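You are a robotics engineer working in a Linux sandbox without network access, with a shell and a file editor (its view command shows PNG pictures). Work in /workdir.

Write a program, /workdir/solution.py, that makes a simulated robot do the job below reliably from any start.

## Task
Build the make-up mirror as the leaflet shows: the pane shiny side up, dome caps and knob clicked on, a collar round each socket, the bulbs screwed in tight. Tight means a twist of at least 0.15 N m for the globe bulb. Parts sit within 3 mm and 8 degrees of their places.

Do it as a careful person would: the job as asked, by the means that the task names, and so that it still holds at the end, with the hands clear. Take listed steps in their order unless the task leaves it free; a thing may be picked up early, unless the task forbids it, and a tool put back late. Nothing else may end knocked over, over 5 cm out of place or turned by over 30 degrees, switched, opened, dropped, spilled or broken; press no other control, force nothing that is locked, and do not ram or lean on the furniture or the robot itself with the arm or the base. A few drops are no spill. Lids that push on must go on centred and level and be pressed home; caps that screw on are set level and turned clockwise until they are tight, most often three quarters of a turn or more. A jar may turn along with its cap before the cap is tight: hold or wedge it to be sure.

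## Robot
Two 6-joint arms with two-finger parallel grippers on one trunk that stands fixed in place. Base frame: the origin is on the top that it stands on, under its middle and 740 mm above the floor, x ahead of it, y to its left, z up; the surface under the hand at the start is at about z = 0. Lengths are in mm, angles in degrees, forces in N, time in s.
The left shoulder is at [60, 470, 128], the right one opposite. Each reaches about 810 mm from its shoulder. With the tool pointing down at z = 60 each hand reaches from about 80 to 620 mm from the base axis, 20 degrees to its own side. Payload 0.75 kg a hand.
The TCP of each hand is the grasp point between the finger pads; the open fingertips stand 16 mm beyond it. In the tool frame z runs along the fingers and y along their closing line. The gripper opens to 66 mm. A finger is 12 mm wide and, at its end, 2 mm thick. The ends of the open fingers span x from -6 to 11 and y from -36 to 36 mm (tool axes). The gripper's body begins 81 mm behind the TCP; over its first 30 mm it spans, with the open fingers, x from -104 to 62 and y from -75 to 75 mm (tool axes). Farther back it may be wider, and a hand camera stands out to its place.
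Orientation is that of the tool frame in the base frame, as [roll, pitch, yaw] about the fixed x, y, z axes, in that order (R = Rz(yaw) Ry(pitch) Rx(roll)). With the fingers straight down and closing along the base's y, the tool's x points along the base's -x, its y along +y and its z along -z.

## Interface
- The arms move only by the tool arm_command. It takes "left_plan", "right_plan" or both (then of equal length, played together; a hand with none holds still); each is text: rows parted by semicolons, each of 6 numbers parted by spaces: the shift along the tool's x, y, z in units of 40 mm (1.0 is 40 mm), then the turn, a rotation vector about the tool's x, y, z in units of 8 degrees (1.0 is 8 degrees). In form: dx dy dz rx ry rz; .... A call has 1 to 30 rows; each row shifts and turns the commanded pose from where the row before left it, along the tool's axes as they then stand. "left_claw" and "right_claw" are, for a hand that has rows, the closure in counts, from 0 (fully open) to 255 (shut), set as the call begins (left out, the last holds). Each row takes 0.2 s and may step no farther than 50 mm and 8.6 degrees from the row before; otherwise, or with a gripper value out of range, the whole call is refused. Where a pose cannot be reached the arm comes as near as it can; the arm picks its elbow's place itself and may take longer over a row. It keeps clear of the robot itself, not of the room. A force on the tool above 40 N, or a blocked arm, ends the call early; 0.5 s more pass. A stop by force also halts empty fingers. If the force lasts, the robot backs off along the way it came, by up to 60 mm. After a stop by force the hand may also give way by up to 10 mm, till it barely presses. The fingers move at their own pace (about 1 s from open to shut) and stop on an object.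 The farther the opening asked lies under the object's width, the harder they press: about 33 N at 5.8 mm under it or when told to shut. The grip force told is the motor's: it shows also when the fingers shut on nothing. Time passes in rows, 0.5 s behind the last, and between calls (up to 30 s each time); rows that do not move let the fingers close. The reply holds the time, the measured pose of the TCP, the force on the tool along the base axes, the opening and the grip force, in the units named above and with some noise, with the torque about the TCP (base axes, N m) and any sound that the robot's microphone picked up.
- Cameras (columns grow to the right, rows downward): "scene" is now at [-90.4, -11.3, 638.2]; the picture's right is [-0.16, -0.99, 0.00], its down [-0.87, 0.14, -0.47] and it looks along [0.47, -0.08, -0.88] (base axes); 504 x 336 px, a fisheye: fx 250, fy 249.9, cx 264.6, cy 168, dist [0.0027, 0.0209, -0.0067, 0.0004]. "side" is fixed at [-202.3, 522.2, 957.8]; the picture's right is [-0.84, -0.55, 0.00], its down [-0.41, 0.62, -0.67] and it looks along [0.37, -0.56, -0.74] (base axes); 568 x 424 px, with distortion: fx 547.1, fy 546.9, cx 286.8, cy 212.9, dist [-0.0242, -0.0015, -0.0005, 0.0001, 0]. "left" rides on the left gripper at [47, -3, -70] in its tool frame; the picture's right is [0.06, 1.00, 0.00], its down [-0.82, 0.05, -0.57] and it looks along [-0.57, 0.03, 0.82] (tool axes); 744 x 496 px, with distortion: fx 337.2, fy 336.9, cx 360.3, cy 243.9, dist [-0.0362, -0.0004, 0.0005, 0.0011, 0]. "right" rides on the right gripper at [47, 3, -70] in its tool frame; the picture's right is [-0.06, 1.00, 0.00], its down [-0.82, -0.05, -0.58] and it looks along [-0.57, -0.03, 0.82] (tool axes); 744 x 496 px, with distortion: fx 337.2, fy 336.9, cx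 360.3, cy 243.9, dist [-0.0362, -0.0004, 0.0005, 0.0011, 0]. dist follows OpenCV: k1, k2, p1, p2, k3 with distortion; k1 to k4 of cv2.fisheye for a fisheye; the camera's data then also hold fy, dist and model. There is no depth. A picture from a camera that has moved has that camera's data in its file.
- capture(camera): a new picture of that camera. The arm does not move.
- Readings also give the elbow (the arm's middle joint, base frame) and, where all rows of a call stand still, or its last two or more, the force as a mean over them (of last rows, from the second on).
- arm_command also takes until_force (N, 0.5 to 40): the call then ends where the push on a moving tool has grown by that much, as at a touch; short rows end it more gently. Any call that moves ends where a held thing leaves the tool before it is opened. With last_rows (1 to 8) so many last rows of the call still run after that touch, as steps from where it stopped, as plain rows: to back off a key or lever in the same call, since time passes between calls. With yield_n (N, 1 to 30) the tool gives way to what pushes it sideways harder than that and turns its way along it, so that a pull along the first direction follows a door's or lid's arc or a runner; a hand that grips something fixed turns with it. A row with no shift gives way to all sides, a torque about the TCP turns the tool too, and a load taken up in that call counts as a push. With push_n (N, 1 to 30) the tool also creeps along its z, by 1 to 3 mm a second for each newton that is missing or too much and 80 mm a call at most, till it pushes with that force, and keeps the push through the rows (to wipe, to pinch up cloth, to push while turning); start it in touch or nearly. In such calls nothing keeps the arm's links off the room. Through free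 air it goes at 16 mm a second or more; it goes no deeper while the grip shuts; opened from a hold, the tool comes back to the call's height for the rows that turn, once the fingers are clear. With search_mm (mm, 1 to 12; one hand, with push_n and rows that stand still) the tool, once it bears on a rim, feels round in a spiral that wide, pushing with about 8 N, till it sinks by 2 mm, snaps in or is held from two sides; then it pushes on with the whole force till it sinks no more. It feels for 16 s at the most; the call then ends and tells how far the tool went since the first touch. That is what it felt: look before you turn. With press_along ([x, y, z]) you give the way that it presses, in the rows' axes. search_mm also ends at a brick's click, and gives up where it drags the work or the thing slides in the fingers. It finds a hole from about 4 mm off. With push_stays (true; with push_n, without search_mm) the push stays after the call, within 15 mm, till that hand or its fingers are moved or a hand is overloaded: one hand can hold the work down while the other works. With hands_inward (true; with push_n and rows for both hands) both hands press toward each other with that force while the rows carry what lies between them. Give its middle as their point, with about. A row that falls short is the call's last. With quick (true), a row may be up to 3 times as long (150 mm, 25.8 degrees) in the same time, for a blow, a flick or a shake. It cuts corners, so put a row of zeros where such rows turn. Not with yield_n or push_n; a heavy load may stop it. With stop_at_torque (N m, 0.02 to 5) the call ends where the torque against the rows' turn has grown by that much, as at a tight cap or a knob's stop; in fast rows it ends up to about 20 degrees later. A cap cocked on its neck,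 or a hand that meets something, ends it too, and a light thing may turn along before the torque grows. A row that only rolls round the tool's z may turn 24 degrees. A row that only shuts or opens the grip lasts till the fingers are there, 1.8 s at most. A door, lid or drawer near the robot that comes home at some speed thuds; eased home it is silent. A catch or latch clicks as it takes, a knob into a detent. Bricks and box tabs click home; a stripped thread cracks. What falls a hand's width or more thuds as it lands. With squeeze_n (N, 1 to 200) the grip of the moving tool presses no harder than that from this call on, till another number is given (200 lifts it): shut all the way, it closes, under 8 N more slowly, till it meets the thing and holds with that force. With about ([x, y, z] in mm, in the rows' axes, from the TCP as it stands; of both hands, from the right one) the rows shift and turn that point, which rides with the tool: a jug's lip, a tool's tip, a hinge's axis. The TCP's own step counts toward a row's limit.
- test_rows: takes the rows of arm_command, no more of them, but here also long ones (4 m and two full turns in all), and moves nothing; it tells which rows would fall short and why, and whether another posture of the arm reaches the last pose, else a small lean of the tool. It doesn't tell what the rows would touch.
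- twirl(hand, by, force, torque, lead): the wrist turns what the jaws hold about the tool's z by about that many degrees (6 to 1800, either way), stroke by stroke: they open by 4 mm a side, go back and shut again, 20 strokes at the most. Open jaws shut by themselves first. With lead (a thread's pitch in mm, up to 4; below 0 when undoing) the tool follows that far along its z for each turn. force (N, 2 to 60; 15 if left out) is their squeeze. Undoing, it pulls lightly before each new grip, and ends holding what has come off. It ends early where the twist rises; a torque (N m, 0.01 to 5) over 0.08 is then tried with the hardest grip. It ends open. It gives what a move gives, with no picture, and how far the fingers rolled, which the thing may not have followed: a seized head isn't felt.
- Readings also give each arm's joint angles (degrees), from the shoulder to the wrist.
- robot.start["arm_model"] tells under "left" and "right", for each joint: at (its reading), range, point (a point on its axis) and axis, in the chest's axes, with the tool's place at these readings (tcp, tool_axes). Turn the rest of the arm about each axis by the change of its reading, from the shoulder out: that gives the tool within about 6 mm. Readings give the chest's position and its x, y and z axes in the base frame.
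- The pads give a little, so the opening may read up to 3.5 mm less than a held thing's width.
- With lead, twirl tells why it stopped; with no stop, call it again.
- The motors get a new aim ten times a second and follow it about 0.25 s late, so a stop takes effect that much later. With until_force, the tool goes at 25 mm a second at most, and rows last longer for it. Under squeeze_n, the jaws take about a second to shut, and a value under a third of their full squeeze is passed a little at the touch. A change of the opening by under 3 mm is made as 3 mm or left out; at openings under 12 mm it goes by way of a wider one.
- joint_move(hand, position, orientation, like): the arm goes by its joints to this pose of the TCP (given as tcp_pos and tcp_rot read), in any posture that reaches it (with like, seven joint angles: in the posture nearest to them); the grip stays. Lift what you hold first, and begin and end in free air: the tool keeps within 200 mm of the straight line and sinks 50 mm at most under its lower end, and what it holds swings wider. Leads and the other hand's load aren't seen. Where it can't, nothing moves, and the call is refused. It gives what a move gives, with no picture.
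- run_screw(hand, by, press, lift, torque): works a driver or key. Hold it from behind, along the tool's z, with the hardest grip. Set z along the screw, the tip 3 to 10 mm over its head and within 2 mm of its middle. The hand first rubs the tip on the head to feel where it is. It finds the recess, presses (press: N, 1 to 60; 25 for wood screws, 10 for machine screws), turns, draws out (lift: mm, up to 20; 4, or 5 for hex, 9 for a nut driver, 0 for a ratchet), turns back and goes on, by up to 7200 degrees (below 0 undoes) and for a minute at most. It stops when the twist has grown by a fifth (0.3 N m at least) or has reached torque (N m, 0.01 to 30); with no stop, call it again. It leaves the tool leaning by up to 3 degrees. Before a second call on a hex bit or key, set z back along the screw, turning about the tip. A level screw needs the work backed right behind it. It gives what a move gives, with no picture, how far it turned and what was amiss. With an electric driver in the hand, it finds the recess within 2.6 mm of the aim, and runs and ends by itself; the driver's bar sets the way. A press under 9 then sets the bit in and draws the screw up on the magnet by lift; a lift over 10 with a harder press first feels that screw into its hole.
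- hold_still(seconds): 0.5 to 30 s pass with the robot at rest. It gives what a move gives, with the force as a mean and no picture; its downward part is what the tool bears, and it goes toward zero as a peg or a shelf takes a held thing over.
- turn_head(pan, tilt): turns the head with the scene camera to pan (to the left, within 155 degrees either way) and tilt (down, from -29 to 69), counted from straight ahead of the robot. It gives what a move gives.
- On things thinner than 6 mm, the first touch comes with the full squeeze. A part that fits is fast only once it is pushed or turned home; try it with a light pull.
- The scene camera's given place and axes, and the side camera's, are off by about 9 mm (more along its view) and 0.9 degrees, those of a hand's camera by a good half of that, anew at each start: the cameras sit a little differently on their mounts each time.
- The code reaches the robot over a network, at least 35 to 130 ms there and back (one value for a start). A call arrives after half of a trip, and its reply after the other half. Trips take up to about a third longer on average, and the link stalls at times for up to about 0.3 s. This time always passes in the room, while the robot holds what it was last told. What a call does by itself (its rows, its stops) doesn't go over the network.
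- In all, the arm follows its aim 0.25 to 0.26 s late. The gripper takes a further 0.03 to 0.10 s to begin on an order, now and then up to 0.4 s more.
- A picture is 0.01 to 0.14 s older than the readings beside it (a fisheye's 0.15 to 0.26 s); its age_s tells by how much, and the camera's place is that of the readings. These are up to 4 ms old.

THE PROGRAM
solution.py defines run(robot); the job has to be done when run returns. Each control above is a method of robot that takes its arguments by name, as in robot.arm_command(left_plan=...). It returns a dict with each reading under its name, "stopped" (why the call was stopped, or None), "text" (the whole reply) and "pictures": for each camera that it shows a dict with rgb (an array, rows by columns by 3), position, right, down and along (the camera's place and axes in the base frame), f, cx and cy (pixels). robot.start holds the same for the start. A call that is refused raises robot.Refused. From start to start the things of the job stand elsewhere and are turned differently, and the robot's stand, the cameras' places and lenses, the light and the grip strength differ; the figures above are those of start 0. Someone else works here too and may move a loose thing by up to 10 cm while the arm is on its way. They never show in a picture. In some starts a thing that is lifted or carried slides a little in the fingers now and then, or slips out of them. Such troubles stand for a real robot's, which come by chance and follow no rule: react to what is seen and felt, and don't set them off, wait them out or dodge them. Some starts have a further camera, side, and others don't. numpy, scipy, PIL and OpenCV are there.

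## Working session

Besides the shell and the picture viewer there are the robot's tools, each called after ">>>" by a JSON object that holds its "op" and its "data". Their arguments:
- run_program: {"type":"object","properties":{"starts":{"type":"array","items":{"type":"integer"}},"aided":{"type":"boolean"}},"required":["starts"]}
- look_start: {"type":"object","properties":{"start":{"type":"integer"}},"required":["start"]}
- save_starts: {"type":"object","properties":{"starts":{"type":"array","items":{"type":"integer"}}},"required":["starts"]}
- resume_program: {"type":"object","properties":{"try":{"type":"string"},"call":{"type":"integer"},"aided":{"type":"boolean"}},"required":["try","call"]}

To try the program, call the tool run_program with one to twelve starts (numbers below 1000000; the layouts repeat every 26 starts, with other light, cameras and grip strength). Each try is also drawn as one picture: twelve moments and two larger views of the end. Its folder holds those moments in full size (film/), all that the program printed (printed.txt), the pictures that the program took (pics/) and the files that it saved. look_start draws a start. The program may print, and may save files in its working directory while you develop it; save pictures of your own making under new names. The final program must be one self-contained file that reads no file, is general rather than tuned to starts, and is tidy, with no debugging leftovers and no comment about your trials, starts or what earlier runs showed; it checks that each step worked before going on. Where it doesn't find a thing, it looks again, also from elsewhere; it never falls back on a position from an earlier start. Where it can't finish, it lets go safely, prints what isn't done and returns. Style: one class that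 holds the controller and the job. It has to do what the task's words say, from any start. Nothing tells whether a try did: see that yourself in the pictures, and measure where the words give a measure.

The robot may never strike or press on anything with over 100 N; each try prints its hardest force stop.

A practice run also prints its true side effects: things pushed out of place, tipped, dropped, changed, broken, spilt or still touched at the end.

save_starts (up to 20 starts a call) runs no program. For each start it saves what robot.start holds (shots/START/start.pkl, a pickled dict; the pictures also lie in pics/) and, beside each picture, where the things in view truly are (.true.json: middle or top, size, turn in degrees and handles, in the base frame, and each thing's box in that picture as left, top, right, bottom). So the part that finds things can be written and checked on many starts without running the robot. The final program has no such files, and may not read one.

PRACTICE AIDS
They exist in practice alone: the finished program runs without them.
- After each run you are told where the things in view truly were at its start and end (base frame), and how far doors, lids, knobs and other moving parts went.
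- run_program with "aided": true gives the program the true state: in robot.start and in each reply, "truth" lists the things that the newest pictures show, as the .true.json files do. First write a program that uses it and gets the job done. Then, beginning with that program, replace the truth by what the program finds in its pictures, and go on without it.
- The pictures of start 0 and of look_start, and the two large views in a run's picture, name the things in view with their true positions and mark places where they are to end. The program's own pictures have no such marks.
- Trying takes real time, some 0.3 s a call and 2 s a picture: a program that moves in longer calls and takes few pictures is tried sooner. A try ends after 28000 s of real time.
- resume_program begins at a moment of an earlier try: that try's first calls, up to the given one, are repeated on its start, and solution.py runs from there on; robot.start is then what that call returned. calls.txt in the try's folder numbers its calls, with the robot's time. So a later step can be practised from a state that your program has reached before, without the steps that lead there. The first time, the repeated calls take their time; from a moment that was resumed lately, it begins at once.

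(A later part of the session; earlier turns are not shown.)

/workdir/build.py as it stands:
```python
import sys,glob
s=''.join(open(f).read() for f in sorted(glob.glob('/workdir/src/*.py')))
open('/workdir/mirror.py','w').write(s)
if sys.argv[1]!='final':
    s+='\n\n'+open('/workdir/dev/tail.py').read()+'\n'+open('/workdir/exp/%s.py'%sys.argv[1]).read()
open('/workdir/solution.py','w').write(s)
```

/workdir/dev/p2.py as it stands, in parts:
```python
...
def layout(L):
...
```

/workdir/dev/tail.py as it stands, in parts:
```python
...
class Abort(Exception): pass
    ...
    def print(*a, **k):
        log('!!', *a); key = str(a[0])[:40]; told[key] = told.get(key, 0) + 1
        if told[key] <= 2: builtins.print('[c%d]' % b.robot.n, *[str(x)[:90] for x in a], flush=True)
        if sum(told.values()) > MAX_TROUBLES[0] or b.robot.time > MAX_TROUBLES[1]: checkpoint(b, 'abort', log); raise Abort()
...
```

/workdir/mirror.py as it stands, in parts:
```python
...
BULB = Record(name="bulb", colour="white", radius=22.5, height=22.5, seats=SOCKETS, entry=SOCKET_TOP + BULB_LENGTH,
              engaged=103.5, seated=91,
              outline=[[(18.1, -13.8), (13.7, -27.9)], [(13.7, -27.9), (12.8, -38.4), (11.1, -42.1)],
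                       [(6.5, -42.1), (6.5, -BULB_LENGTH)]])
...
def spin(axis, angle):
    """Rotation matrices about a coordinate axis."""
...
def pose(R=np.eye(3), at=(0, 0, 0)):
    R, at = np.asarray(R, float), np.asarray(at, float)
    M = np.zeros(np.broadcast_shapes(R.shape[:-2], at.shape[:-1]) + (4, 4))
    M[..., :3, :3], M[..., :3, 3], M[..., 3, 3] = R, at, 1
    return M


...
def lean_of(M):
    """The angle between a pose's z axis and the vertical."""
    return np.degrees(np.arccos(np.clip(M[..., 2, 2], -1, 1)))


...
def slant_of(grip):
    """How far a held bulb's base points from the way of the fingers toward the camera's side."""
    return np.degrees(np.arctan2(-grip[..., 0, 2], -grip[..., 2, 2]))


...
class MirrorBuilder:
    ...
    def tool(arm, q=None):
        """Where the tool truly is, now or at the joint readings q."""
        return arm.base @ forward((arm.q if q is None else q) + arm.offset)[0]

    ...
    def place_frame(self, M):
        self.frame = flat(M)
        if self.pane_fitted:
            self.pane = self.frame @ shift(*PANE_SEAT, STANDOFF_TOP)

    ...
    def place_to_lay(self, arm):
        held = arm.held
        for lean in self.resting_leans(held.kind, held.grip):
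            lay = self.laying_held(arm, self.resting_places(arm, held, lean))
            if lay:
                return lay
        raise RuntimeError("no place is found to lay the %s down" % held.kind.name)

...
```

```bash
cd /workdir; cat src/f_bulbs.py src/z_job.py
```

```text
    # ---- Screwing the bulbs in ----

    def upright(self, arm, point):
        """Joint angles with the fingers round a globe at this point, leaning as little as the reach allows."""
        tools, leans = tool_poses(point, GLOBE_GRIP, range(0, 360, 15), np.arange(-20, 21))
        q = self.joints(arm, tools)
        leeway = self.leeway(arm, q)[:, :5].min(1)
        q[~(leeway > 1)] = np.nan
        return q[np.where(leeway > 1, abs(leans) - leeway / 100, np.inf).argmin()]

    def screwing_stance(self, part):
        """The arm that can turn a bulb best, and the least and most roll of its wrist for a stroke.

        A leaning hand makes short strokes, over which the slope of its closing line hardly changes.
        """
        rolls, stances = np.arange(-160, 161, 10), []
        for arm in self.arms:
            q = np.c_[np.tile(self.upright(arm, self.seat_pose(part)[:3, 3])[:5], (len(rolls), 1)), rolls]
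            free, tools = np.isfinite(self.crowding(arm, q, self.obstacles(skip=part), 58)), self.tool(arm, q)
            slope = np.degrees(tools[:, 2, 1])
            strain = 180 - lean_of(tools[0]) + max(55 - q[0, 2], 0) / 9 + self.effort(arm.q, q).min() / 4
            for i, j in itertools.combinations(range(len(rolls)), 2):
                if j - i > 4 and free[i:j + 1].all() and np.ptp(slope[i:j + 1]) < 4.5:
                    cost = strain + 100 / (j - i)
                    stances.append(Record(cost=cost, arm=arm, least=rolls[i], most=rolls[j]))
        if not stances:
            raise RuntimeError("no hand has room to turn the bulb")
        return cheapest(stances)

    def measure_globe(self, arm, part):
        """Where the globe of a bulb in a socket is; its height is recorded."""
        view = self.look(arm)
        frame = self.measure_frame(view)
        start = frame @ shift(*SOCKETS[part.seat], part.height)
        seen = best_fit([fit(view, body_traces, lifted(start, up), (2, 2, 4, 0, 0, 0), (10, 6, 3, 2, 2))
                         for up in (0, -4, -8, 4)])
        if seen.share < 0.5:
            seen = best_fit([bulb for bulb in self.spot_bulbs(view, True) if norm((bulb.pose - start)[:3, 3]) < 35])
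        if seen.share < 0.5:
            self.look_for_bulb(arm, part)
            raise RuntimeError("the bulb is not seen to stand in its socket")
        if norm((seen.pose - start)[:2, 3]) > 5:
            self.unfit(part)
            self.loose.append(Record(kind=BULB, pose=self.in_socket(seen.pose[:3, 3]), doubt=500))
            raise RuntimeError("the bulb leans in its socket")
        part.height = carry(inv(frame), seen.pose[:3, 3])[2]
        return seen.pose[:3, 3]

    def look_for_bulb(self, arm, part):
        """See from farther off whether a bulb stands in its socket or has fallen; in doubt it counts as standing."""
        globe = self.seat_pose(part)[:3, 3]
        self.rise(arm, 40)
        view = self.look_at(arm, globe, 300)
        self.unfit(part)
        self.observe(view, True)
        if self.lacks(BULB) and sample(view.masks["white"], project(view, ring(12, globe))[None]).mean() > 0.5:
            self.fitted.append(part)

    def roll(self, arm, to, step, lead=0, **options):
        turn = to - arm.q[5]
        count = int(abs(turn) / step) + 1
        row = (0, 0, lead * turn / 360 / 40 / count, 0, 0, turn / 8 / count)
        return self.command(arm, [row] * count, **options)

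    def tighten(self, arm):
        """Turn on in small steps; true once the bulb resists with the twist that makes it tight."""
        for _ in range(15):
            if arm.q[5] > arm.range[1, 5] - 3:
                break
            reply = self.command(arm, np.array([(0, 0, 0, 0, 0, 1.5 / 8)] + [np.zeros(6)] * 2))
            if -self.tool(arm)[:3, 2] @ reply[arm.name + "_ft_torque"] > TIGHT:
                return True
        return False

    def grip_globe(self, arm, squeeze):
        self.set_fingers(arm, 0, squeeze_n=squeeze)
        self.set_fingers(arm, 0)
        return self.holds(arm, 2 * BULB.radius)

    def screw_in(self, part):
        """Take a bulb that stands in its socket from above, and turn it stroke by stroke until it is tight.

        One that has jammed before it was home is turned back first.
        """
        stance = self.screwing_stance(part)
        arm, first = stance.arm, stance.most if part.tries else stance.least

        def around(globe):
            return np.r_[self.upright(arm, globe)[:5], first]

        self.park(self.other(arm))
        self.travel(arm, around(self.seat_pose(part)[:3, 3] + (0, 0, HOVER)), OPEN_WIDTH)
        self.settle(arm, self.tool(arm, around(self.measure_globe(arm, part) + (0, 0, 12))), GLOBE_GRIP, 2.5, 4)
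        self.settle(arm, self.tool(arm, around(self.measure_globe(arm, part))), GLOBE_GRIP, 0.6, 1.5, BEARING_DOWN)
        if part.tries and self.grip_globe(arm, 25):
            self.roll(arm, stance.least, 12, THREAD_PITCH)
        tight, squeeze = False, 12
        for _ in range(int(1500 / (stance.most - stance.least)) + 2):
            if not self.grip_globe(arm, squeeze):
                break
            if self.roll(arm, stance.most, 12, THREAD_PITCH, stop_at_torque=0.15)["stopped"]:
                tight, squeeze = self.tighten(arm), squeeze + 8
            self.set_fingers(arm, 56)
            if tight:
                break
            self.roll(arm, stance.least, 23)
        self.rise(arm, 30, OPEN_WIDTH)
        self.measure_globe(arm, part)
        self.rise(arm, 25)
        part.done, part.tries = tight and part.height < BULB.seated + 2.5, part.tries + tight
        if not part.done:
            raise RuntimeError("the bulb is not yet screwed home")

    # ---- The job ----

    def prepare(self):
        """Find the large things, calibrate both arms and look the table over."""
        for arm in self.arms:
            self.park(arm)
        if not self.left.calibrated:
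            self.find_large_things()
        for arm in self.arms:
            if not arm.calibrated:
                self.calibrate(arm)
                if self.rack is not None and arm is self.nearest_arm(self.rack[:3, 3]):
                    self.glance(arm, self.rack[:3, 3], 330)
                self.survey(arm)
                self.park(arm)

    def search(self, places, everywhere):
        """Look for missing parts at these places, and then over the whole table, each time from other sides."""
        turn = (90, -90, 0)[self.searches % 3]
        for place in places:
            arm = self.nearest_arm(place)
            if self.missing():
                self.glance(arm, place, 330, True, turn if everywhere else None)
        for arm in self.arms if everywhere else []:
            self.survey(arm, True, turn)
        self.searches += everywhere

    def frame_places(self):
        return [self.on_frame((x, 0), BOARD_TOP) for x in (-110, 110)]

    def unfinished(self, kind):
        return len(kind.seats) - sum(part.kind is kind and part.done for part in self.fitted)

    def fit_next(self, kind):
        """Take one step toward fitting all parts of a kind."""
        arm, lay = self.holder(), None
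        if arm is None:
            for part in self.fitted:
                if not part.done:
                    return self.finish(part)
            if not self.lying_about(kind) and self.searches < 6:
                self.search(self.frame_places(), True)
            self.look_closer([part for part in self.lying_about(kind)
                              if kind is not BULB and lean_of(part.pose) > 30 and part.doubt > 280])
            plan = self.plan(kind)
            if plan is None:
                self.look_closer(self.lying_about(kind))
                plan = self.plan(kind)
            if plan is None:
                return self.drag_out(self.lying_about(kind))
            arm, lay = plan.grasp.arm, plan.lay
            if not self.pick(plan.grasp):
                return
        arm.held.tries += 1
        place = None if lay or arm.held.tries > 4 else self.insertion(arm, arm.held, arm.held.grip)
        if place:
            self.insert(arm, place)
        else:
            self.lay_down(arm, lay or self.place_to_lay(arm))

    def finish(self, part):
        if part.kind is BULB:
            return self.screw_in(part)
        point = self.seat_pose(part)[:3, 3]
        arm = self.nearest_arm(point)
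        self.park(self.other(arm))
        self.inspect(arm, self.look_at(arm, point, 190, (60, 50, 70, 40)), part)

    def place_to_lay(self, arm):
        held = arm.held
        for lean in self.resting_leans(held.kind, held.grip):
            lay = self.laying_held(arm, self.resting_places(arm, held, lean))
            if lay:
                return lay
        raise RuntimeError("no place is found to lay the %s down" % held.kind.name)

    def put_away(self):
        arm = self.holder()
        if arm.held.kind is None:
            self.return_pane(arm)
        else:
            self.lay_down(arm, self.place_to_lay(arm))

    def recover(self):
        """After a trouble: see what is still held, get clear, find a frame that has moved, look for what is lost."""
        arm = self.busy
        places = [self.tool(arm)[:3, 3]]
        if arm.held and not self.holds(arm):
            places.append(arm.held.origin[:3, 3])
            arm.held = None
        if places[0][2] < 200:
            self.rise(arm, 40)
        if self.frame_in_doubt:
            self.find_frame_again(self.other(self.holder()) if self.holder() else self.nearest_arm(self.frame[:3, 3]))
        if self.holder() is None and self.right.calibrated:
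            self.search([place * (1, 1, 0) for place in places] + self.frame_places(), False)

    def attempt(self, step):
        """Run a step. If it goes wrong, say so and keep later plans away from where the hand was."""
        try:
            step()
            return True
        except (RuntimeError, self.robot.Refused) as trouble:
            print(trouble)
            self.shunned.append(self.tool(self.busy))
            return False

    def persist(self, step, done, tries):
        """Repeat a step until it is done; false if that takes too many tries."""
        for _ in range(tries):
            if not done() and not self.attempt(step):
                self.attempt(self.recover)
        return done()

    def build(self):
        going = self.persist(self.prepare, lambda: self.right.calibrated, 4)
        going = going and self.persist(self.fit_pane, lambda: self.pane_fitted, 14)
        for kind in KINDS:
            tries = 5 * len(kind.seats) + 12
            going = going and self.persist(partial(self.fit_next, kind), lambda: not self.unfinished(kind), tries)
        self.persist(self.put_away, lambda: self.holder() is None, 3)
        for arm in self.arms:
            self.attempt(lambda: self.park(arm))
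        left = ["the pane"] * (not self.pane_fitted) + ["%d %s" % (self.unfinished(kind), kind.name) for kind in KINDS
                                                        if self.unfinished(kind)]
        print("Not fitted: " + ", ".join(left) if left else "The mirror is built.")


def run(robot):
    MirrorBuilder(robot).build()
```

```bash
cd /workdir; cat dev/ck.py; cat dev/p2.py | head -60; ls runs | tail -15
```

```text
import sys,types,pickle,time; sys.path[:0]=['/workdir/tmp','/workdir']
m=types.ModuleType('m'); exec(compile(open('/workdir/mirror.py').read()+'\n'+open('/workdir/dev/tail.py').read(),'mirror.py','exec'),vars(m))
globals().update({k:v for k,v in vars(m).items() if not k.startswith('__')})
def get(path):
    b=object.__new__(m.MirrorBuilder); m.restore(b,'/workdir/runs/'+path+'.ck'); b.left,b.right=b.arms; return b
tilt=lambda T:180-lean_of(T)
from ck import *
import glob,os,copy
cv2.setNumThreads(1)
np.set_printoptions(precision=1,suppress=True,linewidth=200)
def layout(L):
    for f in sorted(glob.glob('/workdir/runs/0*_start*/step1.ck'),reverse=True):
        r=f.split('/')[-2]
        if int(r[:3])>=17 and int(r.split('start')[1])%26==L:
            b=get(r+'/step1')
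            if b.right.calibrated:
                for k,v in vars(m.MirrorBuilder(type('R',(),dict(start=pickle.load(open('/workdir/shots/0/start.pkl','rb'))))())).items():
                    if not hasattr(b,k): setattr(b,k,v)
                return b
    import p1
    w=p1.world(L); b=object.__new__(m.MirrorBuilder); vars(b).update(vars(w))
    for p in b.loose: p.kind=next(k for k in KINDS if k.name==p.kind.name)
    return b
def simulate(b,kinds=KINDS,stop=False):
    out=''
    b.pane_fitted=True; b.place_frame(b.frame)
    for kind in kinds:
        out+=' |'
        for i in range(16):
            if not b.open_seats(kind) or not any(p.kind is kind for p in b.loose): break
            for a in b.arms: a.q=a.home.copy()
            p=b.plan(kind)
            if p is None:
                out+=' FAIL%s seats%s'%([tuple(map(int,x.pose[:2,3])) for x in b.loose if x.kind is kind],b.open_seats(kind))
                if stop: return out
                break
            g=p.grasp; b.forget(g.part); a=g.arm; a.q=b.joints(a,g.tool)
            if p.lay: b.loose.append(Record(kind=g.part.kind,pose=p.lay.place.pose,doubt=500)); out+=' %s>'%(a.name[0])+('%.0f(%.0f,%.0f)'%(p.cost,*g.part.pose[:2,3]) if p.cost>18 else '')
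            else:
                pl=b.insertion(a,g.part,g.grip); r=Record(kind=kind,seat=pl.seat,height=kind.seated,done=True,tries=0); out+=' %s%.0f'%(a.name[0],p.cost)+('(%.0f,%.0f)'%tuple(g.part.pose[:2,3]) if p.cost>14 else ''); b.fitted.append(r)
                if kind is BULB:
                    try: r.height=99; st=b.screwing_stance(r); t=tilt(b.tool(st.arm,b.upright(st.arm,b.seat_pose(r)[:3,3]))); out+='/%d'%t*bool(t>2)+('' if st.most-st.least==320 else '[%d]'%(st.most-st.least)); r.height=91
                    except RuntimeError: out+='/NOSCREW'
    return out
if __name__=='__main__':
  for s in map(int,sys.argv[1:]):
    b=layout(s); t=time.time(); print('%d n%d'%(s,len(b.loose)),simulate(b),'%.0fs'%(time.time()-t),flush=True)
034_start121
034_start123
034_start124
034_start125
034_start126
034_start127
034_start128
034_start129
034_start130
034_start131
034_start132
034_start133
035_start121
036_start121
037_start121
```

```bash
cd /workdir/dev; cat > d54.py <<'EOF'
from p2 import *
for L in map(int,sys.argv[1:]):
    b=layout(L); b.pane_fitted=True; b.place_frame(b.frame)
    b.loose=[p for p in b.loose if p.kind is BULB][1:]
    out=[]
    for a in b.arms:
      for ang in (165,150,135,120):
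        a.q=a.home.copy(); a.held=Record(kind=BULB,grip=pose(spin(1,ang),(0,0,12.6)),tries=0)
        t=time.time()
        try: lay=b.place_to_lay(a); out.append('%s%d:%.0f/%.0f'%(a.name[0],slant_of(a.held.grip),lay.cost,lean_of(lay.tool@a.held.grip)))
        except RuntimeError as e: out.append('%s%d:FAIL'%(a.name[0],slant_of(a.held.grip)))
        a.held=None
    print(L,*out,flush=True)
EOF
export OMP_NUM_THREADS=1; timeout 550 python d54.py 0 3 6 9 12 > ../tmp/o1.txt & timeout 550 python d54.py 15 18 21 24 17 > ../tmp/o2.txt; wait; cat ../tmp/o1.txt ../tmp/o2.txt
```

```text
0 l-15:5/74 l-29:4/74 l-45:4/74 l-60:4/74 r-15:7/74 r-29:5/74 r-45:4/74 r-60:4/74
3 l-15:5/74 l-29:4/74 l-45:4/74 l-60:4/74 r-15:5/74 r-29:4/74 r-45:4/74 r-60:4/74
6 l-15:5/74 l-29:4/74 l-45:4/74 l-60:4/74 r-15:5/74 r-29:4/74 r-45:4/74 r-60:4/74
9 l-15:5/74 l-29:4/74 l-45:4/74 l-60:4/74 r-15:5/74 r-29:5/74 r-45:4/74 r-60:4/74
12 l-15:5/74 l-29:4/74 l-45:4/74 l-60:3/74 r-15:5/74 r-29:4/74 r-45:4/74 r-60:4/74
15 l-15:5/74 l-29:4/74 l-45:4/74 l-60:4/74 r-15:5/74 r-29:4/74 r-45:4/74 r-60:4/74
18 l-15:5/74 l-29:4/74 l-45:4/74 l-60:4/74 r-15:5/74 r-29:4/74 r-45:4/74 r-60:4/74
21 l-15:5/74 l-29:4/74 l-45:4/74 l-60:4/74 r-15:5/74 r-29:4/74 r-45:4/74 r-60:4/74
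24 l-15:5/74 l-29:4/74 l-45:4/74 l-60:4/74 r-15:5/74 r-29:4/74 r-45:4/74 r-60:4/74
17 l-15:5/74 l-29:4/74 l-45:4/74 l-60:4/74 r-15:5/74 r-29:4/74 r-45:4/74 r-60:4/74
```

```bash
cd /workdir; python build.py full; awk 'length>120' mirror.py | wc -l; df -h /workdir | tail -1
```

```text
0
/dev/vda        252G   11G   71G  14% /
```

>>> {"op": "run_program", "data": {"starts": [134,135,136,137,138,139,140,141,142,143,144,145]}}

```text
start 134: the program ran to its end; ended at 1388 s after 748 calls; force stops 0; side effects: none; picture: runs/038_start134/film.png
truly, at the start (base frame, mm): mirror frame middle [345.0, 150.0, 31.0], turned -90.0 degrees; mirror pane middle [317.0, 493.0, 33.0], turned -101.0 degrees; socket collar middle [294.0, -247.0, 8.0], turned 96.0 degrees; socket collar middle [312.0, -167.0, 8.0], turned -152.0 degrees; socket collar middle [480.0, -328.0, 8.0], turned -178.0 degrees; socket collar middle [399.0, -358.0, 8.0], turned -84.0 degrees; socket collar middle [164.0, -1.0, 8.0], turned -179.0 degrees; socket collar middle [306.0, -87.0, 8.0], turned 90.0 degrees; dome cap middle [523.0, 294.0, 8.0], turned 104.0 degrees; dome cap middle [165.0, 337.0, 8.0], turned 152.0 degrees; dome cap middle [521.0, 346.0, 8.0], turned 177.0 degrees; dome cap middle [173.0, 595.0, 8.0], turned 90.0 degrees; dimmer knob middle [181.0, 231.0, 9.0], turned -69.0 degrees; globe bulb middle [219.0, -301.0, 18.0], turned -24.0 degrees; globe bulb middle [560.0, -131.0, 18.0], turned -115.0 degrees; globe bulb middle [170.0, -177.0, 18.0], turned 176.0 degrees
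truly, at the end (base frame, mm): mirror frame middle [345.0, 150.0, 31.0], turned -90.0 degrees; mirror pane middle [364.0, 151.0, 51.0], turned -90.0 degrees; socket collar middle [266.0, 280.0, 40.0], turned 135.0 degrees; socket collar middle [345.0, 280.0, 40.0], turned 132.0 degrees; socket collar middle [425.0, 20.0, 40.0], turned -137.0 degrees; socket collar middle [265.0, 20.0, 40.0], turned -64.0 degrees; socket collar middle [426.0, 280.0, 40.0], turned -150.0 degrees; socket collar middle [346.0, 21.0, 40.0], turned 89.0 degrees; dome cap middle [434.0, 85.0, 61.0], turned 68.0 degrees; dome cap middle [292.0, 216.0, 61.0], turned 153.0 degrees; dome cap middle [434.0, 217.0, 61.0], turned 158.0 degrees; dome cap middle [292.0, 84.0, 61.0], turned 30.0 degrees; dimmer knob middle [247.0, 150.0, 44.0], turned -71.0 degrees; globe bulb middle [265.0, 280.0, 74.0], turned -46.0 degrees; globe bulb middle [345.0, 280.0, 74.0], turned -100.0 degrees; globe bulb middle [425.0, 280.0, 74.0], turned -68.0 degrees
[c748] The mirror is built.

start 135: the program ran to its end; ended at 1379 s after 729 calls; force stops 0; side effects: none; picture: runs/038_start135/film.png
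truly, at the start (base frame, mm): mirror frame middle [347.0, 41.0, 31.0], turned -88.0 degrees; mirror pane middle [467.0, 386.0, 33.0], turned -80.0 degrees; socket collar middle [74.0, -208.0, 8.0], turned 94.0 degrees; socket collar middle [137.0, -196.0, 8.0], turned -93.0 degrees; socket collar middle [234.0, -279.0, 8.0], turned -85.0 degrees; socket collar middle [652.0, -247.0, 8.0], turned 81.0 degrees; socket collar middle [149.0, -369.0, 8.0], turned -31.0 degrees; socket collar middle [76.0, -63.0, 8.0], turned -22.0 degrees; dome cap middle [209.0, 249.0, 8.0], turned -105.0 degrees; dome cap middle [504.0, 249.0, 8.0], turned 30.0 degrees; dome cap middle [124.0, 330.0, 8.0], turned -40.0 degrees; dome cap middle [154.0, 104.0, 8.0], turned 135.0 degrees; dimmer knob middle [277.0, 465.0, 9.0], turned 146.0 degrees; globe bulb middle [311.0, -247.0, 18.0], turned -83.0 degrees; globe bulb middle [262.0, -455.0, 18.0], turned -156.0 degrees; globe bulb middle [489.0, -421.0, 18.0], turned -1.0 degrees
truly, at the end (base frame, mm): mirror frame middle [346.0, 41.0, 31.0], turned -88.0 degrees; mirror pane middle [364.0, 42.0, 51.0], turned -88.0 degrees; socket collar middle [261.0, 169.0, 40.0], turned -6.0 degrees; socket collar middle [352.0, -88.0, 40.0], turned -144.0 degrees; socket collar middle [272.0, -91.0, 40.0], turned -75.0 degrees; socket collar middle [432.0, -85.0, 40.0], turned 102.0 degrees; socket collar middle [341.0, 172.0, 40.0], turned -177.0 degrees; socket collar middle [421.0, 174.0, 40.0], turned 27.0 degrees; dome cap middle [433.0, 111.0, 61.0], turned -95.0 degrees; dome cap middle [291.0, 105.0, 61.0], turned -4.0 degrees; dome cap middle [438.0, -21.0, 61.0], turned 128.0 degrees; dome cap middle [296.0, -27.0, 61.0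], turned -155.0 degrees; dimmer knob middle [248.0, 38.0, 44.0], turned 35.0 degrees; globe bulb middle [341.0, 171.0, 74.0], turned -105.0 degrees; globe bulb middle [261.0, 168.0, 74.0], turned -84.0 degrees; globe bulb middle [352.0, -88.0, 74.0], turned -85.0 degrees
[c100] the dome cap is no longer where it was
[c327] the right arm stays 2 mm off its goal
[c359] the collar is not seen well in the fingers
[c729] The mirror is built.

start 136: the program ran to its end; ended at 1474 s after 767 calls; force stops 0; side effects: none; picture: runs/038_start136/film.png
truly, at the start (base frame, mm): mirror frame middle [345.0, 50.0, 31.0], turned -90.0 degrees; mirror pane middle [415.0, 349.0, 33.0], turned -74.0 degrees; socket collar middle [86.0, -333.0, 8.0], turned -109.0 degrees; socket collar middle [256.0, -173.0, 8.0], turned -25.0 degrees; socket collar middle [159.0, -312.0, 8.0], turned -91.0 degrees; socket collar middle [82.0, -105.0, 8.0], turned 63.0 degrees; socket collar middle [220.0, -270.0, 8.0], turned 169.0 degrees; socket collar middle [268.0, -442.0, 8.0], turned -78.0 degrees; dome cap middle [358.0, 254.0, 8.0], turned -151.0 degrees; dome cap middle [530.0, 171.0, 8.0], turned -19.0 degrees; dome cap middle [330.0, 486.0, 8.0], turned -158.0 degrees; dimmer knob middle [507.0, 251.0, 9.0], turned -17.0 degrees; globe bulb middle [322.0, -215.0, 18.0], turned -114.0 degrees; globe bulb middle [625.0, -304.0, 18.0], turned 107.0 degrees; globe bulb middle [96.0, -238.0, 18.0], turned -73.0 degrees; globe bulb middle [503.0, -473.0, 18.0], turned -136.0 degrees
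truly, at the end (base frame, mm): mirror frame middle [345.0, 51.0, 31.0], turned -90.0 degrees; mirror pane middle [362.0, 51.0, 51.0], turned -90.0 degrees; socket collar middle [425.0, 180.0, 40.0], turned 174.0 degrees; socket collar middle [264.0, -80.0, 40.0], turned -15.0 degrees; socket collar middle [425.0, -80.0, 40.0], turned -101.0 degrees; socket collar middle [345.0, 180.0, 40.0], turned 105.0 degrees; socket collar middle [345.0, -79.0, 40.0], turned 178.0 degrees; socket collar middle [265.0, 181.0, 40.0], turned -165.0 degrees; dome cap middle [434.0, 117.0, 61.0], turned -39.0 degrees; dome cap middle [292.0, 117.0, 61.0], turned 142.0 degrees; dimmer knob middle [247.0, 51.0, 44.0], turned -88.0 degrees; globe bulb middle [345.0, -79.0, 74.0], turned -111.0 degrees; globe bulb middle [265.0, -79.0, 74.0], turned -117.0 degrees; globe bulb middle [345.0, 181.0, 74.0], turned 97.0 degrees; globe bulb middle [265.0, 181.0, 74.0], turned -51.0 degrees; globe bulb middle [425.0, 181.0, 74.0], turned 15.0 degrees
[c384] the right arm stays 6 mm off its goal
[c393] the right arm stays 7 mm off its goal
[c767] The mirror is built.

start 137: the program ran to its end; ended at 1337 s after 698 calls; force stops 0; side effects: none; picture: runs/038_start137/film.png
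truly, at the start (base frame, mm): mirror frame middle [345.0, 50.0, 31.0], turned -90.0 degrees; mirror pane middle [471.0, 371.0, 33.0], turned -87.0 degrees; socket collar middle [290.0, -328.0, 8.0], turned -82.0 degrees; socket collar middle [153.0, -44.0, 8.0], turned -93.0 degrees; socket collar middle [350.0, -433.0, 8.0], turned 33.0 degrees; socket collar middle [223.0, -444.0, 8.0], turned -8.0 degrees; socket collar middle [208.0, -180.0, 8.0], turned -171.0 degrees; socket collar middle [26.0, -144.0, 8.0], turned 61.0 degrees; dome cap middle [94.0, 35.0, 8.0], turned -54.0 degrees; dome cap middle [150.0, 144.0, 8.0], turned 27.0 degrees; dome cap middle [228.0, 418.0, 8.0], turned -33.0 degrees; dome cap middle [282.0, 534.0, 8.0], turned -53.0 degrees; dimmer knob middle [354.0, 506.0, 9.0], turned 30.0 degrees; globe bulb middle [523.0, -221.0, 18.0], turned 85.0 degrees; globe bulb middle [393.0, -270.0, 48.0], turned -90.0 degrees; globe bulb middle [615.0, -262.0, 18.0], turned -171.0 degrees
truly, at the end (base frame, mm): mirror frame middle [345.0, 50.0, 31.0], turned -90.0 degrees; mirror pane middle [363.0, 51.0, 51.0], turned -90.0 degrees; socket collar middle [266.0, -80.0, 40.0], turned -52.0 degrees; socket collar middle [266.0, 180.0, 40.0], turned -152.0 degrees; socket collar middle [425.0, -80.0, 40.0], turned 94.0 degrees; socket collar middle [345.0, 180.0, 40.0], turned -13.0 degrees; socket collar middle [346.0, -79.0, 40.0], turned 179.0 degrees; socket collar middle [425.0, 180.0, 40.0], turned 3.0 degrees; dome cap middle [434.0, -16.0, 61.0], turned 66.0 degrees; dome cap middle [434.0, 116.0, 61.0], turned 110.0 degrees; dome cap middle [292.0, -15.0, 61.0], turned 166.0 degrees; dome cap middle [292.0, 117.0, 61.0], turned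 -123.0 degrees; dimmer knob middle [247.0, 51.0, 44.0], turned 31.0 degrees; globe bulb middle [425.0, 180.0, 74.0], turned -169.0 degrees; globe bulb middle [265.0, -79.0, 74.0], turned -77.0 degrees; globe bulb middle [345.0, 180.0, 74.0], turned -114.0 degrees
[c245] the right arm was stopped: stopped in row 6 (right hand): the held thing left the tool; th
[c698] The mirror is built.

start 138: the program ran to its end; ended at 1122 s after 627 calls; force stops 0; side effects: none; picture: runs/038_start138/film.png
truly, at the start (base frame, mm): mirror frame middle [345.0, 150.0, 31.0], turned -90.0 degrees; mirror pane middle [394.0, 491.0, 33.0], turned -70.0 degrees; socket collar middle [298.0, -87.0, 8.0], turned 121.0 degrees; socket collar middle [282.0, -233.0, 8.0], turned 3.0 degrees; socket collar middle [290.0, -161.0, 8.0], turned 139.0 degrees; socket collar middle [132.0, -161.0, 8.0], turned -93.0 degrees; socket collar middle [329.0, -381.0, 8.0], turned -170.0 degrees; socket collar middle [260.0, -345.0, 8.0], turned -130.0 degrees; dome cap middle [158.0, 220.0, 8.0], turned 128.0 degrees; dome cap middle [156.0, 259.0, 8.0], turned -104.0 degrees; dome cap middle [188.0, 403.0, 8.0], turned -50.0 degrees; dome cap middle [242.0, 449.0, 8.0], turned -156.0 degrees; dimmer knob middle [172.0, 170.0, 9.0], turned 73.0 degrees; globe bulb middle [532.0, -133.0, 18.0], turned -91.0 degrees; globe bulb middle [135.0, 15.0, 18.0], turned 109.0 degrees; globe bulb middle [400.0, -316.0, 18.0], turned 5.0 degrees
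truly, at the end (base frame, mm): mirror frame middle [345.0, 150.0, 31.0], turned -90.0 degrees; mirror pane middle [363.0, 151.0, 51.0], turned -90.0 degrees; socket collar middle [265.0, 20.0, 40.0], turned 121.0 degrees; socket collar middle [425.0, 20.0, 40.0], turned 173.0 degrees; socket collar middle [345.0, 21.0, 40.0], turned 139.0 degrees; socket collar middle [265.0, 280.0, 40.0], turned 157.0 degrees; socket collar middle [426.0, 280.0, 40.0], turned -44.0 degrees; socket collar middle [263.0, -327.0, 8.0], turned -123.0 degrees; dome cap middle [292.0, 84.0, 61.0], turned 138.0 degrees; dome cap middle [292.0, 216.0, 61.0], turned -84.0 degrees; dome cap middle [434.0, 84.0, 61.0], turned 90.0 degrees; dome cap middle [434.0, 216.0, 61.0], turned -166.0 degrees; dimmer knob middle [247.0, 150.0, 44.0], turned 62.0 degrees; globe bulb middle [532.0, -133.0, 18.0], turned -91.0 degrees; globe bulb middle [135.0, 15.0, 18.0], turned 109.0 degrees; globe bulb middle [400.0, -316.0, 18.0], turned 5.0 degrees
[c307] the right arm was stopped: stopped in row 6 (right hand): the held thing left the tool; th
[c355] a collar is not to be found
[c400] a collar is not to be found

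start 139: the program ran to its end; ended at 1363 s after 744 calls; force stops 0; side effects: none; picture: runs/038_start139/film.png
truly, at the start (base frame, mm): mirror frame middle [346.0, -27.0, 31.0], turned -88.0 degrees; mirror pane middle [369.0, 302.0, 33.0], turned -79.0 degrees; socket collar middle [161.0, -153.0, 8.0], turned -11.0 degrees; socket collar middle [239.0, -293.0, 8.0], turned 127.0 degrees; socket collar middle [232.0, -508.0, 8.0], turned -91.0 degrees; socket collar middle [103.0, -217.0, 8.0], turned -122.0 degrees; socket collar middle [83.0, -334.0, 8.0], turned -155.0 degrees; socket collar middle [320.0, -502.0, 8.0], turned 50.0 degrees; dome cap middle [228.0, 296.0, 8.0], turned 85.0 degrees; dome cap middle [132.0, 132.0, 8.0], turned 131.0 degrees; dome cap middle [44.0, 122.0, 8.0], turned -154.0 degrees; dome cap middle [183.0, 98.0, 8.0], turned -102.0 degrees; dimmer knob middle [202.0, 382.0, 9.0], turned 53.0 degrees; globe bulb middle [589.0, -399.0, 18.0], turned -180.0 degrees; globe bulb middle [393.0, -370.0, 48.0], turned -90.0 degrees; globe bulb middle [417.0, -555.0, 18.0], turned -132.0 degrees
truly, at the end (base frame, mm): mirror frame middle [346.0, -27.0, 31.0], turned -88.0 degrees; mirror pane middle [364.0, -25.0, 51.0], turned -88.0 degrees; socket collar middle [349.0, -157.0, 40.0], turned -32.0 degrees; socket collar middle [270.0, -159.0, 40.0], turned 137.0 degrees; socket collar middle [343.0, 104.0, 40.0], turned 168.0 degrees; socket collar middle [262.0, 100.0, 40.0], turned 127.0 degrees; socket collar middle [423.0, 106.0, 40.0], turned 45.0 degrees; socket collar middle [430.0, -155.0, 40.0], turned 101.0 degrees; dome cap middle [291.0, 38.0, 61.0], turned 75.0 degrees; dome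 cap middle [433.0, 42.0, 61.0], turned -112.0 degrees; dome cap middle [437.0, -90.0, 61.0], turned -75.0 degrees; dome cap middle [295.0, -94.0, 61.0], turned -3.0 degrees; dimmer knob middle [248.0, -29.0, 44.0], turned 52.0 degrees; globe bulb middle [263.0, 101.0, 74.0], turned -95.0 degrees; globe bulb middle [270.0, -159.0, 74.0], turned -52.0 degrees; globe bulb middle [343.0, 103.0, 74.0], turned -115.0 degrees
[c675] the bulb is no longer where it was
[c744] The mirror is built.

start 140: the program ran to its end; ended at 1454 s after 761 calls; force stops 0; side effects: none; picture: runs/038_start140/film.png
truly, at the start (base frame, mm): mirror frame middle [317.0, 181.0, 31.0], turned -90.0 degrees; mirror pane middle [467.0, 465.0, 33.0], turned -88.0 degrees; socket collar middle [311.0, -171.0, 8.0], turned -109.0 degrees; socket collar middle [138.0, -3.0, 8.0], turned -16.0 degrees; socket collar middle [175.0, -334.0, 8.0], turned -139.0 degrees; socket collar middle [291.0, -101.0, 8.0], turned 135.0 degrees; socket collar middle [500.0, -15.0, 8.0], turned 76.0 degrees; socket collar middle [141.0, -85.0, 8.0], turned 126.0 degrees; dome cap middle [98.0, 172.0, 8.0], turned -18.0 degrees; dome cap middle [504.0, 361.0, 8.0], turned -56.0 degrees; dome cap middle [461.0, 614.0, 8.0], turned 147.0 degrees; dome cap middle [382.0, 603.0, 8.0], turned 176.0 degrees; dimmer knob middle [141.0, 298.0, 9.0], turned 82.0 degrees; globe bulb middle [393.0, -96.0, 48.0], turned -90.0 degrees; globe bulb middle [269.0, -255.0, 18.0], turned -158.0 degrees; globe bulb middle [691.0, -275.0, 18.0], turned -6.0 degrees
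truly, at the end (base frame, mm): mirror frame middle [317.0, 181.0, 31.0], turned -90.0 degrees; mirror pane middle [335.0, 182.0, 51.0], turned -90.0 degrees; socket collar middle [317.0, 52.0, 40.0], turned -97.0 degrees; socket collar middle [237.0, 311.0, 40.0], turned -71.0 degrees; socket collar middle [317.0, 311.0, 40.0], turned -10.0 degrees; socket collar middle [238.0, 52.0, 40.0], turned 155.0 degrees; socket collar middle [397.0, 52.0, 40.0], turned 85.0 degrees; socket collar middle [397.0, 311.0, 40.0], turned 132.0 degrees; dome cap middle [264.0, 115.0, 61.0], turned -47.0 degrees; dome cap middle [406.0, 248.0, 61.0], turned -76.0 degrees; dome cap middle [406.0, 116.0, 61.0], turned 44.0 degrees; dome cap middle [264.0, 247.0, 61.0], turned 106.0 degrees; dimmer knob middle [219.0, 181.0, 44.0], turned 92.0 degrees; globe bulb middle [317.0, 51.0, 74.0], turned -80.0 degrees; globe bulb middle [397.0, 52.0, 74.0], turned -114.0 degrees; globe bulb middle [397.0, 312.0, 74.0], turned -41.0 degrees
[c111] the left arm was stopped: stopped in row 6 (left hand): the held thing left the tool; the 
[c761] The mirror is built.

start 141: the program ran to its end; ended at 1310 s after 700 calls; force stops 0; side effects: none; picture: runs/038_start141/film.png
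truly, at the start (base frame, mm): mirror frame middle [298.0, 9.0, 31.0], turned -8.0 degrees; mirror pane middle [436.0, 373.0, 33.0], turned -99.0 degrees; socket collar middle [310.0, -219.0, 8.0], turned 19.0 degrees; socket collar middle [174.0, -345.0, 8.0], turned -22.0 degrees; socket collar middle [236.0, -288.0, 8.0], turned 22.0 degrees; socket collar middle [233.0, -197.0, 8.0], turned 40.0 degrees; socket collar middle [532.0, -347.0, 8.0], turned 160.0 degrees; socket collar middle [239.0, -459.0, 8.0], turned -90.0 degrees; dome cap middle [453.0, 191.0, 8.0], turned 17.0 degrees; dome cap middle [241.0, 195.0, 8.0], turned -152.0 degrees; dome cap middle [198.0, 253.0, 8.0], turned -32.0 degrees; dome cap middle [150.0, 325.0, 8.0], turned -105.0 degrees; dimmer knob middle [295.0, 455.0, 9.0], turned 22.0 degrees; globe bulb middle [431.0, -473.0, 18.0], turned -78.0 degrees; globe bulb middle [385.0, -267.0, 48.0], turned -91.0 degrees; globe bulb middle [554.0, -436.0, 18.0], turned 52.0 degrees
truly, at the end (base frame, mm): mirror frame middle [298.0, 8.0, 31.0], turned -8.0 degrees; mirror pane middle [302.0, 27.0, 51.0], turned 172.0 degrees; socket collar middle [415.0, -90.0, 40.0], turned 20.0 degrees; socket collar middle [438.0, 69.0, 40.0], turned 138.0 degrees; socket collar middle [427.0, -9.0, 40.0], turned 111.0 degrees; socket collar middle [170.0, 27.0, 40.0], turned 3.0 degrees; socket collar middle [158.0, -52.0, 40.0], turned -171.0 degrees; socket collar middle [181.0, 106.0, 40.0], turned -170.0 degrees; dome cap middle [376.0, 87.0, 61.0], turned -3.0 degrees; dome cap middle [246.0, 106.0, 61.0], turned -162.0 degrees; dome cap middle [225.0, -35.0, 61.0], turned 58.0 degrees; dome cap middle [356.0, -54.0, 61.0], turned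 104.0 degrees; dimmer knob middle [284.0, -89.0, 44.0], turned 99.0 degrees; globe bulb middle [438.0, 69.0, 74.0], turned -119.0 degrees; globe bulb middle [415.0, -90.0, 74.0], turned -71.0 degrees; globe bulb middle [181.0, 106.0, 74.0], turned -60.0 degrees
[c160] the knob is no longer where it was
[c700] The mirror is built.

start 142: the program ran to its end; ended at 1384 s after 752 calls; force stops 0; side effects: none; picture: runs/038_start142/film.png
truly, at the start (base frame, mm): mirror frame middle [337.0, 148.0, 31.0], turned -91.0 degrees; mirror pane middle [462.0, 492.0, 33.0], turned -93.0 degrees; socket collar middle [215.0, -182.0, 8.0], turned 159.0 degrees; socket collar middle [686.0, -235.0, 8.0], turned 117.0 degrees; socket collar middle [315.0, -168.0, 8.0], turned 105.0 degrees; socket collar middle [370.0, -350.0, 8.0], turned 3.0 degrees; socket collar middle [128.0, 33.0, 8.0], turned -120.0 degrees; socket collar middle [310.0, -110.0, 8.0], turned -101.0 degrees; dome cap middle [327.0, 466.0, 8.0], turned 37.0 degrees; dome cap middle [265.0, 477.0, 8.0], turned -94.0 degrees; dome cap middle [220.0, 539.0, 8.0], turned -11.0 degrees; dome cap middle [486.0, 359.0, 8.0], turned -60.0 degrees; dimmer knob middle [335.0, 398.0, 9.0], turned -31.0 degrees; globe bulb middle [393.0, -96.0, 48.0], turned -90.0 degrees; globe bulb middle [83.0, -268.0, 18.0], turned -167.0 degrees; globe bulb middle [266.0, -356.0, 18.0], turned 12.0 degrees
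truly, at the end (base frame, mm): mirror frame middle [336.0, 149.0, 31.0], turned -91.0 degrees; mirror pane middle [354.0, 149.0, 51.0], turned -91.0 degrees; socket collar middle [418.0, 277.0, 40.0], turned 99.0 degrees; socket collar middle [258.0, 279.0, 40.0], turned -131.0 degrees; socket collar middle [414.0, 18.0, 40.0], turned 104.0 degrees; socket collar middle [254.0, 20.0, 40.0], turned 52.0 degrees; socket collar middle [339.0, 279.0, 40.0], turned -120.0 degrees; socket collar middle [334.0, 19.0, 40.0], turned -91.0 degrees; dome cap middle [284.0, 215.0, 61.0], turned -14.0 degrees; dome cap middle [282.0, 83.0, 61.0], turned -155.0 degrees; dome cap middle [424.0, 81.0, 61.0], turned -150.0 degrees; dome cap middle [426.0, 213.0, 61.0], turned -80.0 degrees; dimmer knob middle [238.0, 150.0, 44.0], turned -81.0 degrees; globe bulb middle [414.0, 18.0, 74.0], turned -71.0 degrees; globe bulb middle [338.0, 279.0, 74.0], turned -51.0 degrees; globe bulb middle [258.0, 280.0, 74.0], turned -102.0 degrees
[c752] The mirror is built.

start 143: the program ran to its end; ended at 1667 s after 875 calls; force stops 0; side effects: none; picture: runs/038_start143/film.png
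truly, at the start (base frame, mm): mirror frame middle [302.0, 98.0, 31.0], turned 83.0 degrees; mirror pane middle [336.0, 396.0, 33.0], turned -90.0 degrees; socket collar middle [70.0, -257.0, 8.0], turned -156.0 degrees; socket collar middle [107.0, -125.0, 8.0], turned -130.0 degrees; socket collar middle [260.0, -436.0, 8.0], turned -133.0 degrees; socket collar middle [74.0, -337.0, 8.0], turned 21.0 degrees; socket collar middle [276.0, -165.0, 8.0], turned 22.0 degrees; socket collar middle [117.0, -195.0, 8.0], turned -102.0 degrees; dome cap middle [194.0, 402.0, 8.0], turned -57.0 degrees; dome cap middle [123.0, 266.0, 8.0], turned -79.0 degrees; dome cap middle [73.0, 112.0, 8.0], turned -133.0 degrees; dome cap middle [223.0, 524.0, 8.0], turned 120.0 degrees; dimmer knob middle [22.0, 340.0, 9.0], turned -4.0 degrees; globe bulb middle [591.0, -227.0, 18.0], turned 20.0 degrees; globe bulb middle [193.0, -168.0, 18.0], turned 105.0 degrees; globe bulb middle [563.0, -371.0, 18.0], turned -47.0 degrees
truly, at the end (base frame, mm): mirror frame middle [302.0, 98.0, 31.0], turned 83.0 degrees; mirror pane middle [284.0, 101.0, 51.0], turned -97.0 degrees; socket collar middle [319.0, 227.0, 40.0], turned -37.0 degrees; socket collar middle [398.0, 216.0, 40.0], turned -160.0 degrees; socket collar middle [365.0, -41.0, 40.0], turned -84.0 degrees; socket collar middle [239.0, 237.0, 40.0], turned -34.0 degrees; socket collar middle [286.0, -31.0, 40.0], turned 42.0 degrees; socket collar middle [206.0, -20.0, 40.0], turned -141.0 degrees; dome cap middle [205.0, 44.0, 61.0], turned -77.0 degrees; dome cap middle [222.0, 175.0, 61.0], turned -90.0 degrees; dome cap middle [346.0, 26.0, 61.0], turned -33.0 degrees; dome cap middle [363.0, 157.0, 61.0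], turned 51.0 degrees; dimmer knob middle [399.0, 86.0, 44.0], turned 28.0 degrees; globe bulb middle [318.0, 227.0, 74.0], turned -142.0 degrees; globe bulb middle [398.0, 217.0, 74.0], turned 82.0 degrees; globe bulb middle [206.0, -20.0, 74.0], turned -98.0 degrees
[c59] the right arm could not be calibrated
[c265] a knob is not to be found
[c804] the bulb is no longer where it was
[c875] The mirror is built.

start 144: the program ran to its end; ended at 1507 s after 793 calls; force stops 0; side effects: none; picture: runs/038_start144/film.png
truly, at the start (base frame, mm): mirror frame middle [375.0, 165.0, 31.0], turned 99.0 degrees; mirror pane middle [507.0, 475.0, 33.0], turned -82.0 degrees; socket collar middle [315.0, -112.0, 8.0], turned 137.0 degrees; socket collar middle [551.0, -113.0, 8.0], turned 166.0 degrees; socket collar middle [162.0, -256.0, 8.0], turned -99.0 degrees; socket collar middle [432.0, -353.0, 8.0], turned 45.0 degrees; socket collar middle [149.0, -179.0, 8.0], turned -122.0 degrees; socket collar middle [177.0, -22.0, 8.0], turned 163.0 degrees; dome cap middle [319.0, 665.0, 8.0], turned -173.0 degrees; dome cap middle [117.0, 252.0, 8.0], turned -29.0 degrees; dome cap middle [108.0, 95.0, 8.0], turned 158.0 degrees; dome cap middle [297.0, 430.0, 8.0], turned 155.0 degrees; dimmer knob middle [303.0, 577.0, 9.0], turned 173.0 degrees; globe bulb middle [606.0, -251.0, 18.0], turned -89.0 degrees; globe bulb middle [230.0, -140.0, 18.0], turned -76.0 degrees; globe bulb middle [310.0, -255.0, 18.0], turned -79.0 degrees
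truly, at the end (base frame, mm): mirror frame middle [375.0, 166.0, 31.0], turned 99.0 degrees; mirror pane middle [357.0, 164.0, 51.0], turned -81.0 degrees; socket collar middle [275.0, 282.0, 40.0], turned -94.0 degrees; socket collar middle [355.0, 295.0, 40.0], turned -39.0 degrees; socket collar middle [317.0, 25.0, 40.0], turned 95.0 degrees; socket collar middle [433.0, 308.0, 40.0], turned -142.0 degrees; socket collar middle [476.0, 50.0, 40.0], turned -117.0 degrees; dome cap middle [417.0, 240.0, 61.0], turned 117.0 degrees; dome cap middle [298.0, 87.0, 61.0], turned 22.0 degrees; dome cap middle [438.0, 109.0, 61.0], turned -93.0 degrees; dome cap middle [277.0, 217.0, 61.0], turned 88.0 degrees; dimmer knob middle [472.0, 182.0, 44.0], turned 154.0 degrees; globe bulb middle [354.0, 294.0, 74.0], turned -102.0 degrees; globe bulb middle [275.0, 281.0, 74.0], turned -55.0 degrees; globe bulb middle [475.0, 50.0, 74.0], turned -123.0 degrees; globe bulb middle [396.0, 38.0, 74.0], turned 132.0 degrees
[c92] the dome cap is no longer where it was
[c793] The mirror is built.

start 145: the program ran to its end; ended at 1476 s after 812 calls; force stops 0; side effects: none; picture: runs/038_start145/film.png
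truly, at the start (base frame, mm): mirror frame middle [292.0, 30.0, 31.0], turned 178.0 degrees; mirror pane middle [431.0, 407.0, 33.0], turned -67.0 degrees; socket collar middle [290.0, -316.0, 8.0], turned -72.0 degrees; socket collar middle [652.0, -247.0, 8.0], turned -86.0 degrees; socket collar middle [147.0, -327.0, 8.0], turned -170.0 degrees; socket collar middle [242.0, -180.0, 8.0], turned 169.0 degrees; socket collar middle [323.0, -169.0, 8.0], turned 111.0 degrees; socket collar middle [558.0, -324.0, 8.0], turned 119.0 degrees; dome cap middle [144.0, 358.0, 8.0], turned -100.0 degrees; dome cap middle [457.0, 225.0, 8.0], turned -50.0 degrees; dome cap middle [153.0, 277.0, 8.0], turned 2.0 degrees; dome cap middle [313.0, 236.0, 8.0], turned -167.0 degrees; dimmer knob middle [75.0, 149.0, 9.0], turned -95.0 degrees; globe bulb middle [138.0, -173.0, 18.0], turned 23.0 degrees; globe bulb middle [393.0, -270.0, 48.0], turned -90.0 degrees; globe bulb middle [288.0, -469.0, 18.0], turned -52.0 degrees
truly, at the end (base frame, mm): mirror frame middle [291.0, 30.0, 31.0], turned 178.0 degrees; mirror pane middle [291.0, 12.0, 51.0], turned 178.0 degrees; socket collar middle [162.0, 34.0, 40.0], turned -84.0 degrees; socket collar middle [164.0, 115.0, 40.0], turned 13.0 degrees; socket collar middle [424.0, 106.0, 40.0], turned -20.0 degrees; socket collar middle [422.0, 26.0, 40.0], turned -31.0 degrees; socket collar middle [158.0, -46.0, 40.0], turned 122.0 degrees; socket collar middle [419.0, -53.0, 40.0], turned -160.0 degrees; dome cap middle [354.0, -61.0, 61.0], turned 81.0 degrees; dome cap middle [222.0, -57.0, 61.0], turned 12.0 degrees; dome cap middle [227.0, 85.0, 61.0], turned 165.0 degrees; dimmer knob middle [294.0, 128.0, 44.0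], turned -45.0 degrees; globe bulb middle [418.0, -54.0, 74.0], turned -117.0 degrees; globe bulb middle [161.0, 34.0, 74.0], turned -95.0 degrees; globe bulb middle [164.0, 114.0, 74.0], turned -48.0 degrees; globe bulb middle [421.0, 26.0, 74.0], turned 134.0 degrees
[c129] the left arm was stopped: stopped in row 6 (left hand): the held thing left the tool; the 
[c812] The mirror is built.
```

```bash
cd /workdir/dev; cat tr.sh; cat ../runs/038_start138/printed.txt | tail -20; W=200 ./tr.sh 038_start138 296 330 | head -120
```

```text
#!/bin/bash
# tr.sh run from to [exclude]
X=${4:-settle\\|roll\\|search}
awk -v a=$2 -v b=$3 '{split($2,c,"[c\\]]"); if (c[2]+0>=a && c[2]+0<=b) print}' /workdir/runs/$1/trace.txt | grep -v "^\[[0-9]* c[0-9]*\] \($X\)" | sed 's/the \(right\|left\) tool went since the first touch//; s/stopped in row//; s/  */ /g; s/^\[[0-9]* /[/' | cut -c1-${W:-125}
[c307] the right arm was stopped: stopped in row 6 (right hand): the held thing left the tool; th
[c355] a collar is not to be found
[c400] a collar is not to be found
[c296] press 4 [ 1.54 -0.16 31.81] F [-0.89 0.5 8.16] w 34.0 
[c299] measure_frame [339.13 154.52 0.05] -89.63
[c299] inspect collar 0 done True
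[c299] insert DONE seat 0
[c299] plan collar right at [ 255. -340. -1.] lean 0 tilt 0 cost 8.3 relay [230. -80. 0.]
[c307] !! the right arm was stopped: 6 (right hand): the held thing left the tool; the commanded pose is now the measured one
[c310] glance 330 
[c312] glance 330 
[c315] glance 330 
[c317] glance 330 
[c319] glance 330 
[c321] glance 330 
[c323] glance 330 
[c325] glance 330 
[c327] glance 330 
[c329] glance 330 
```

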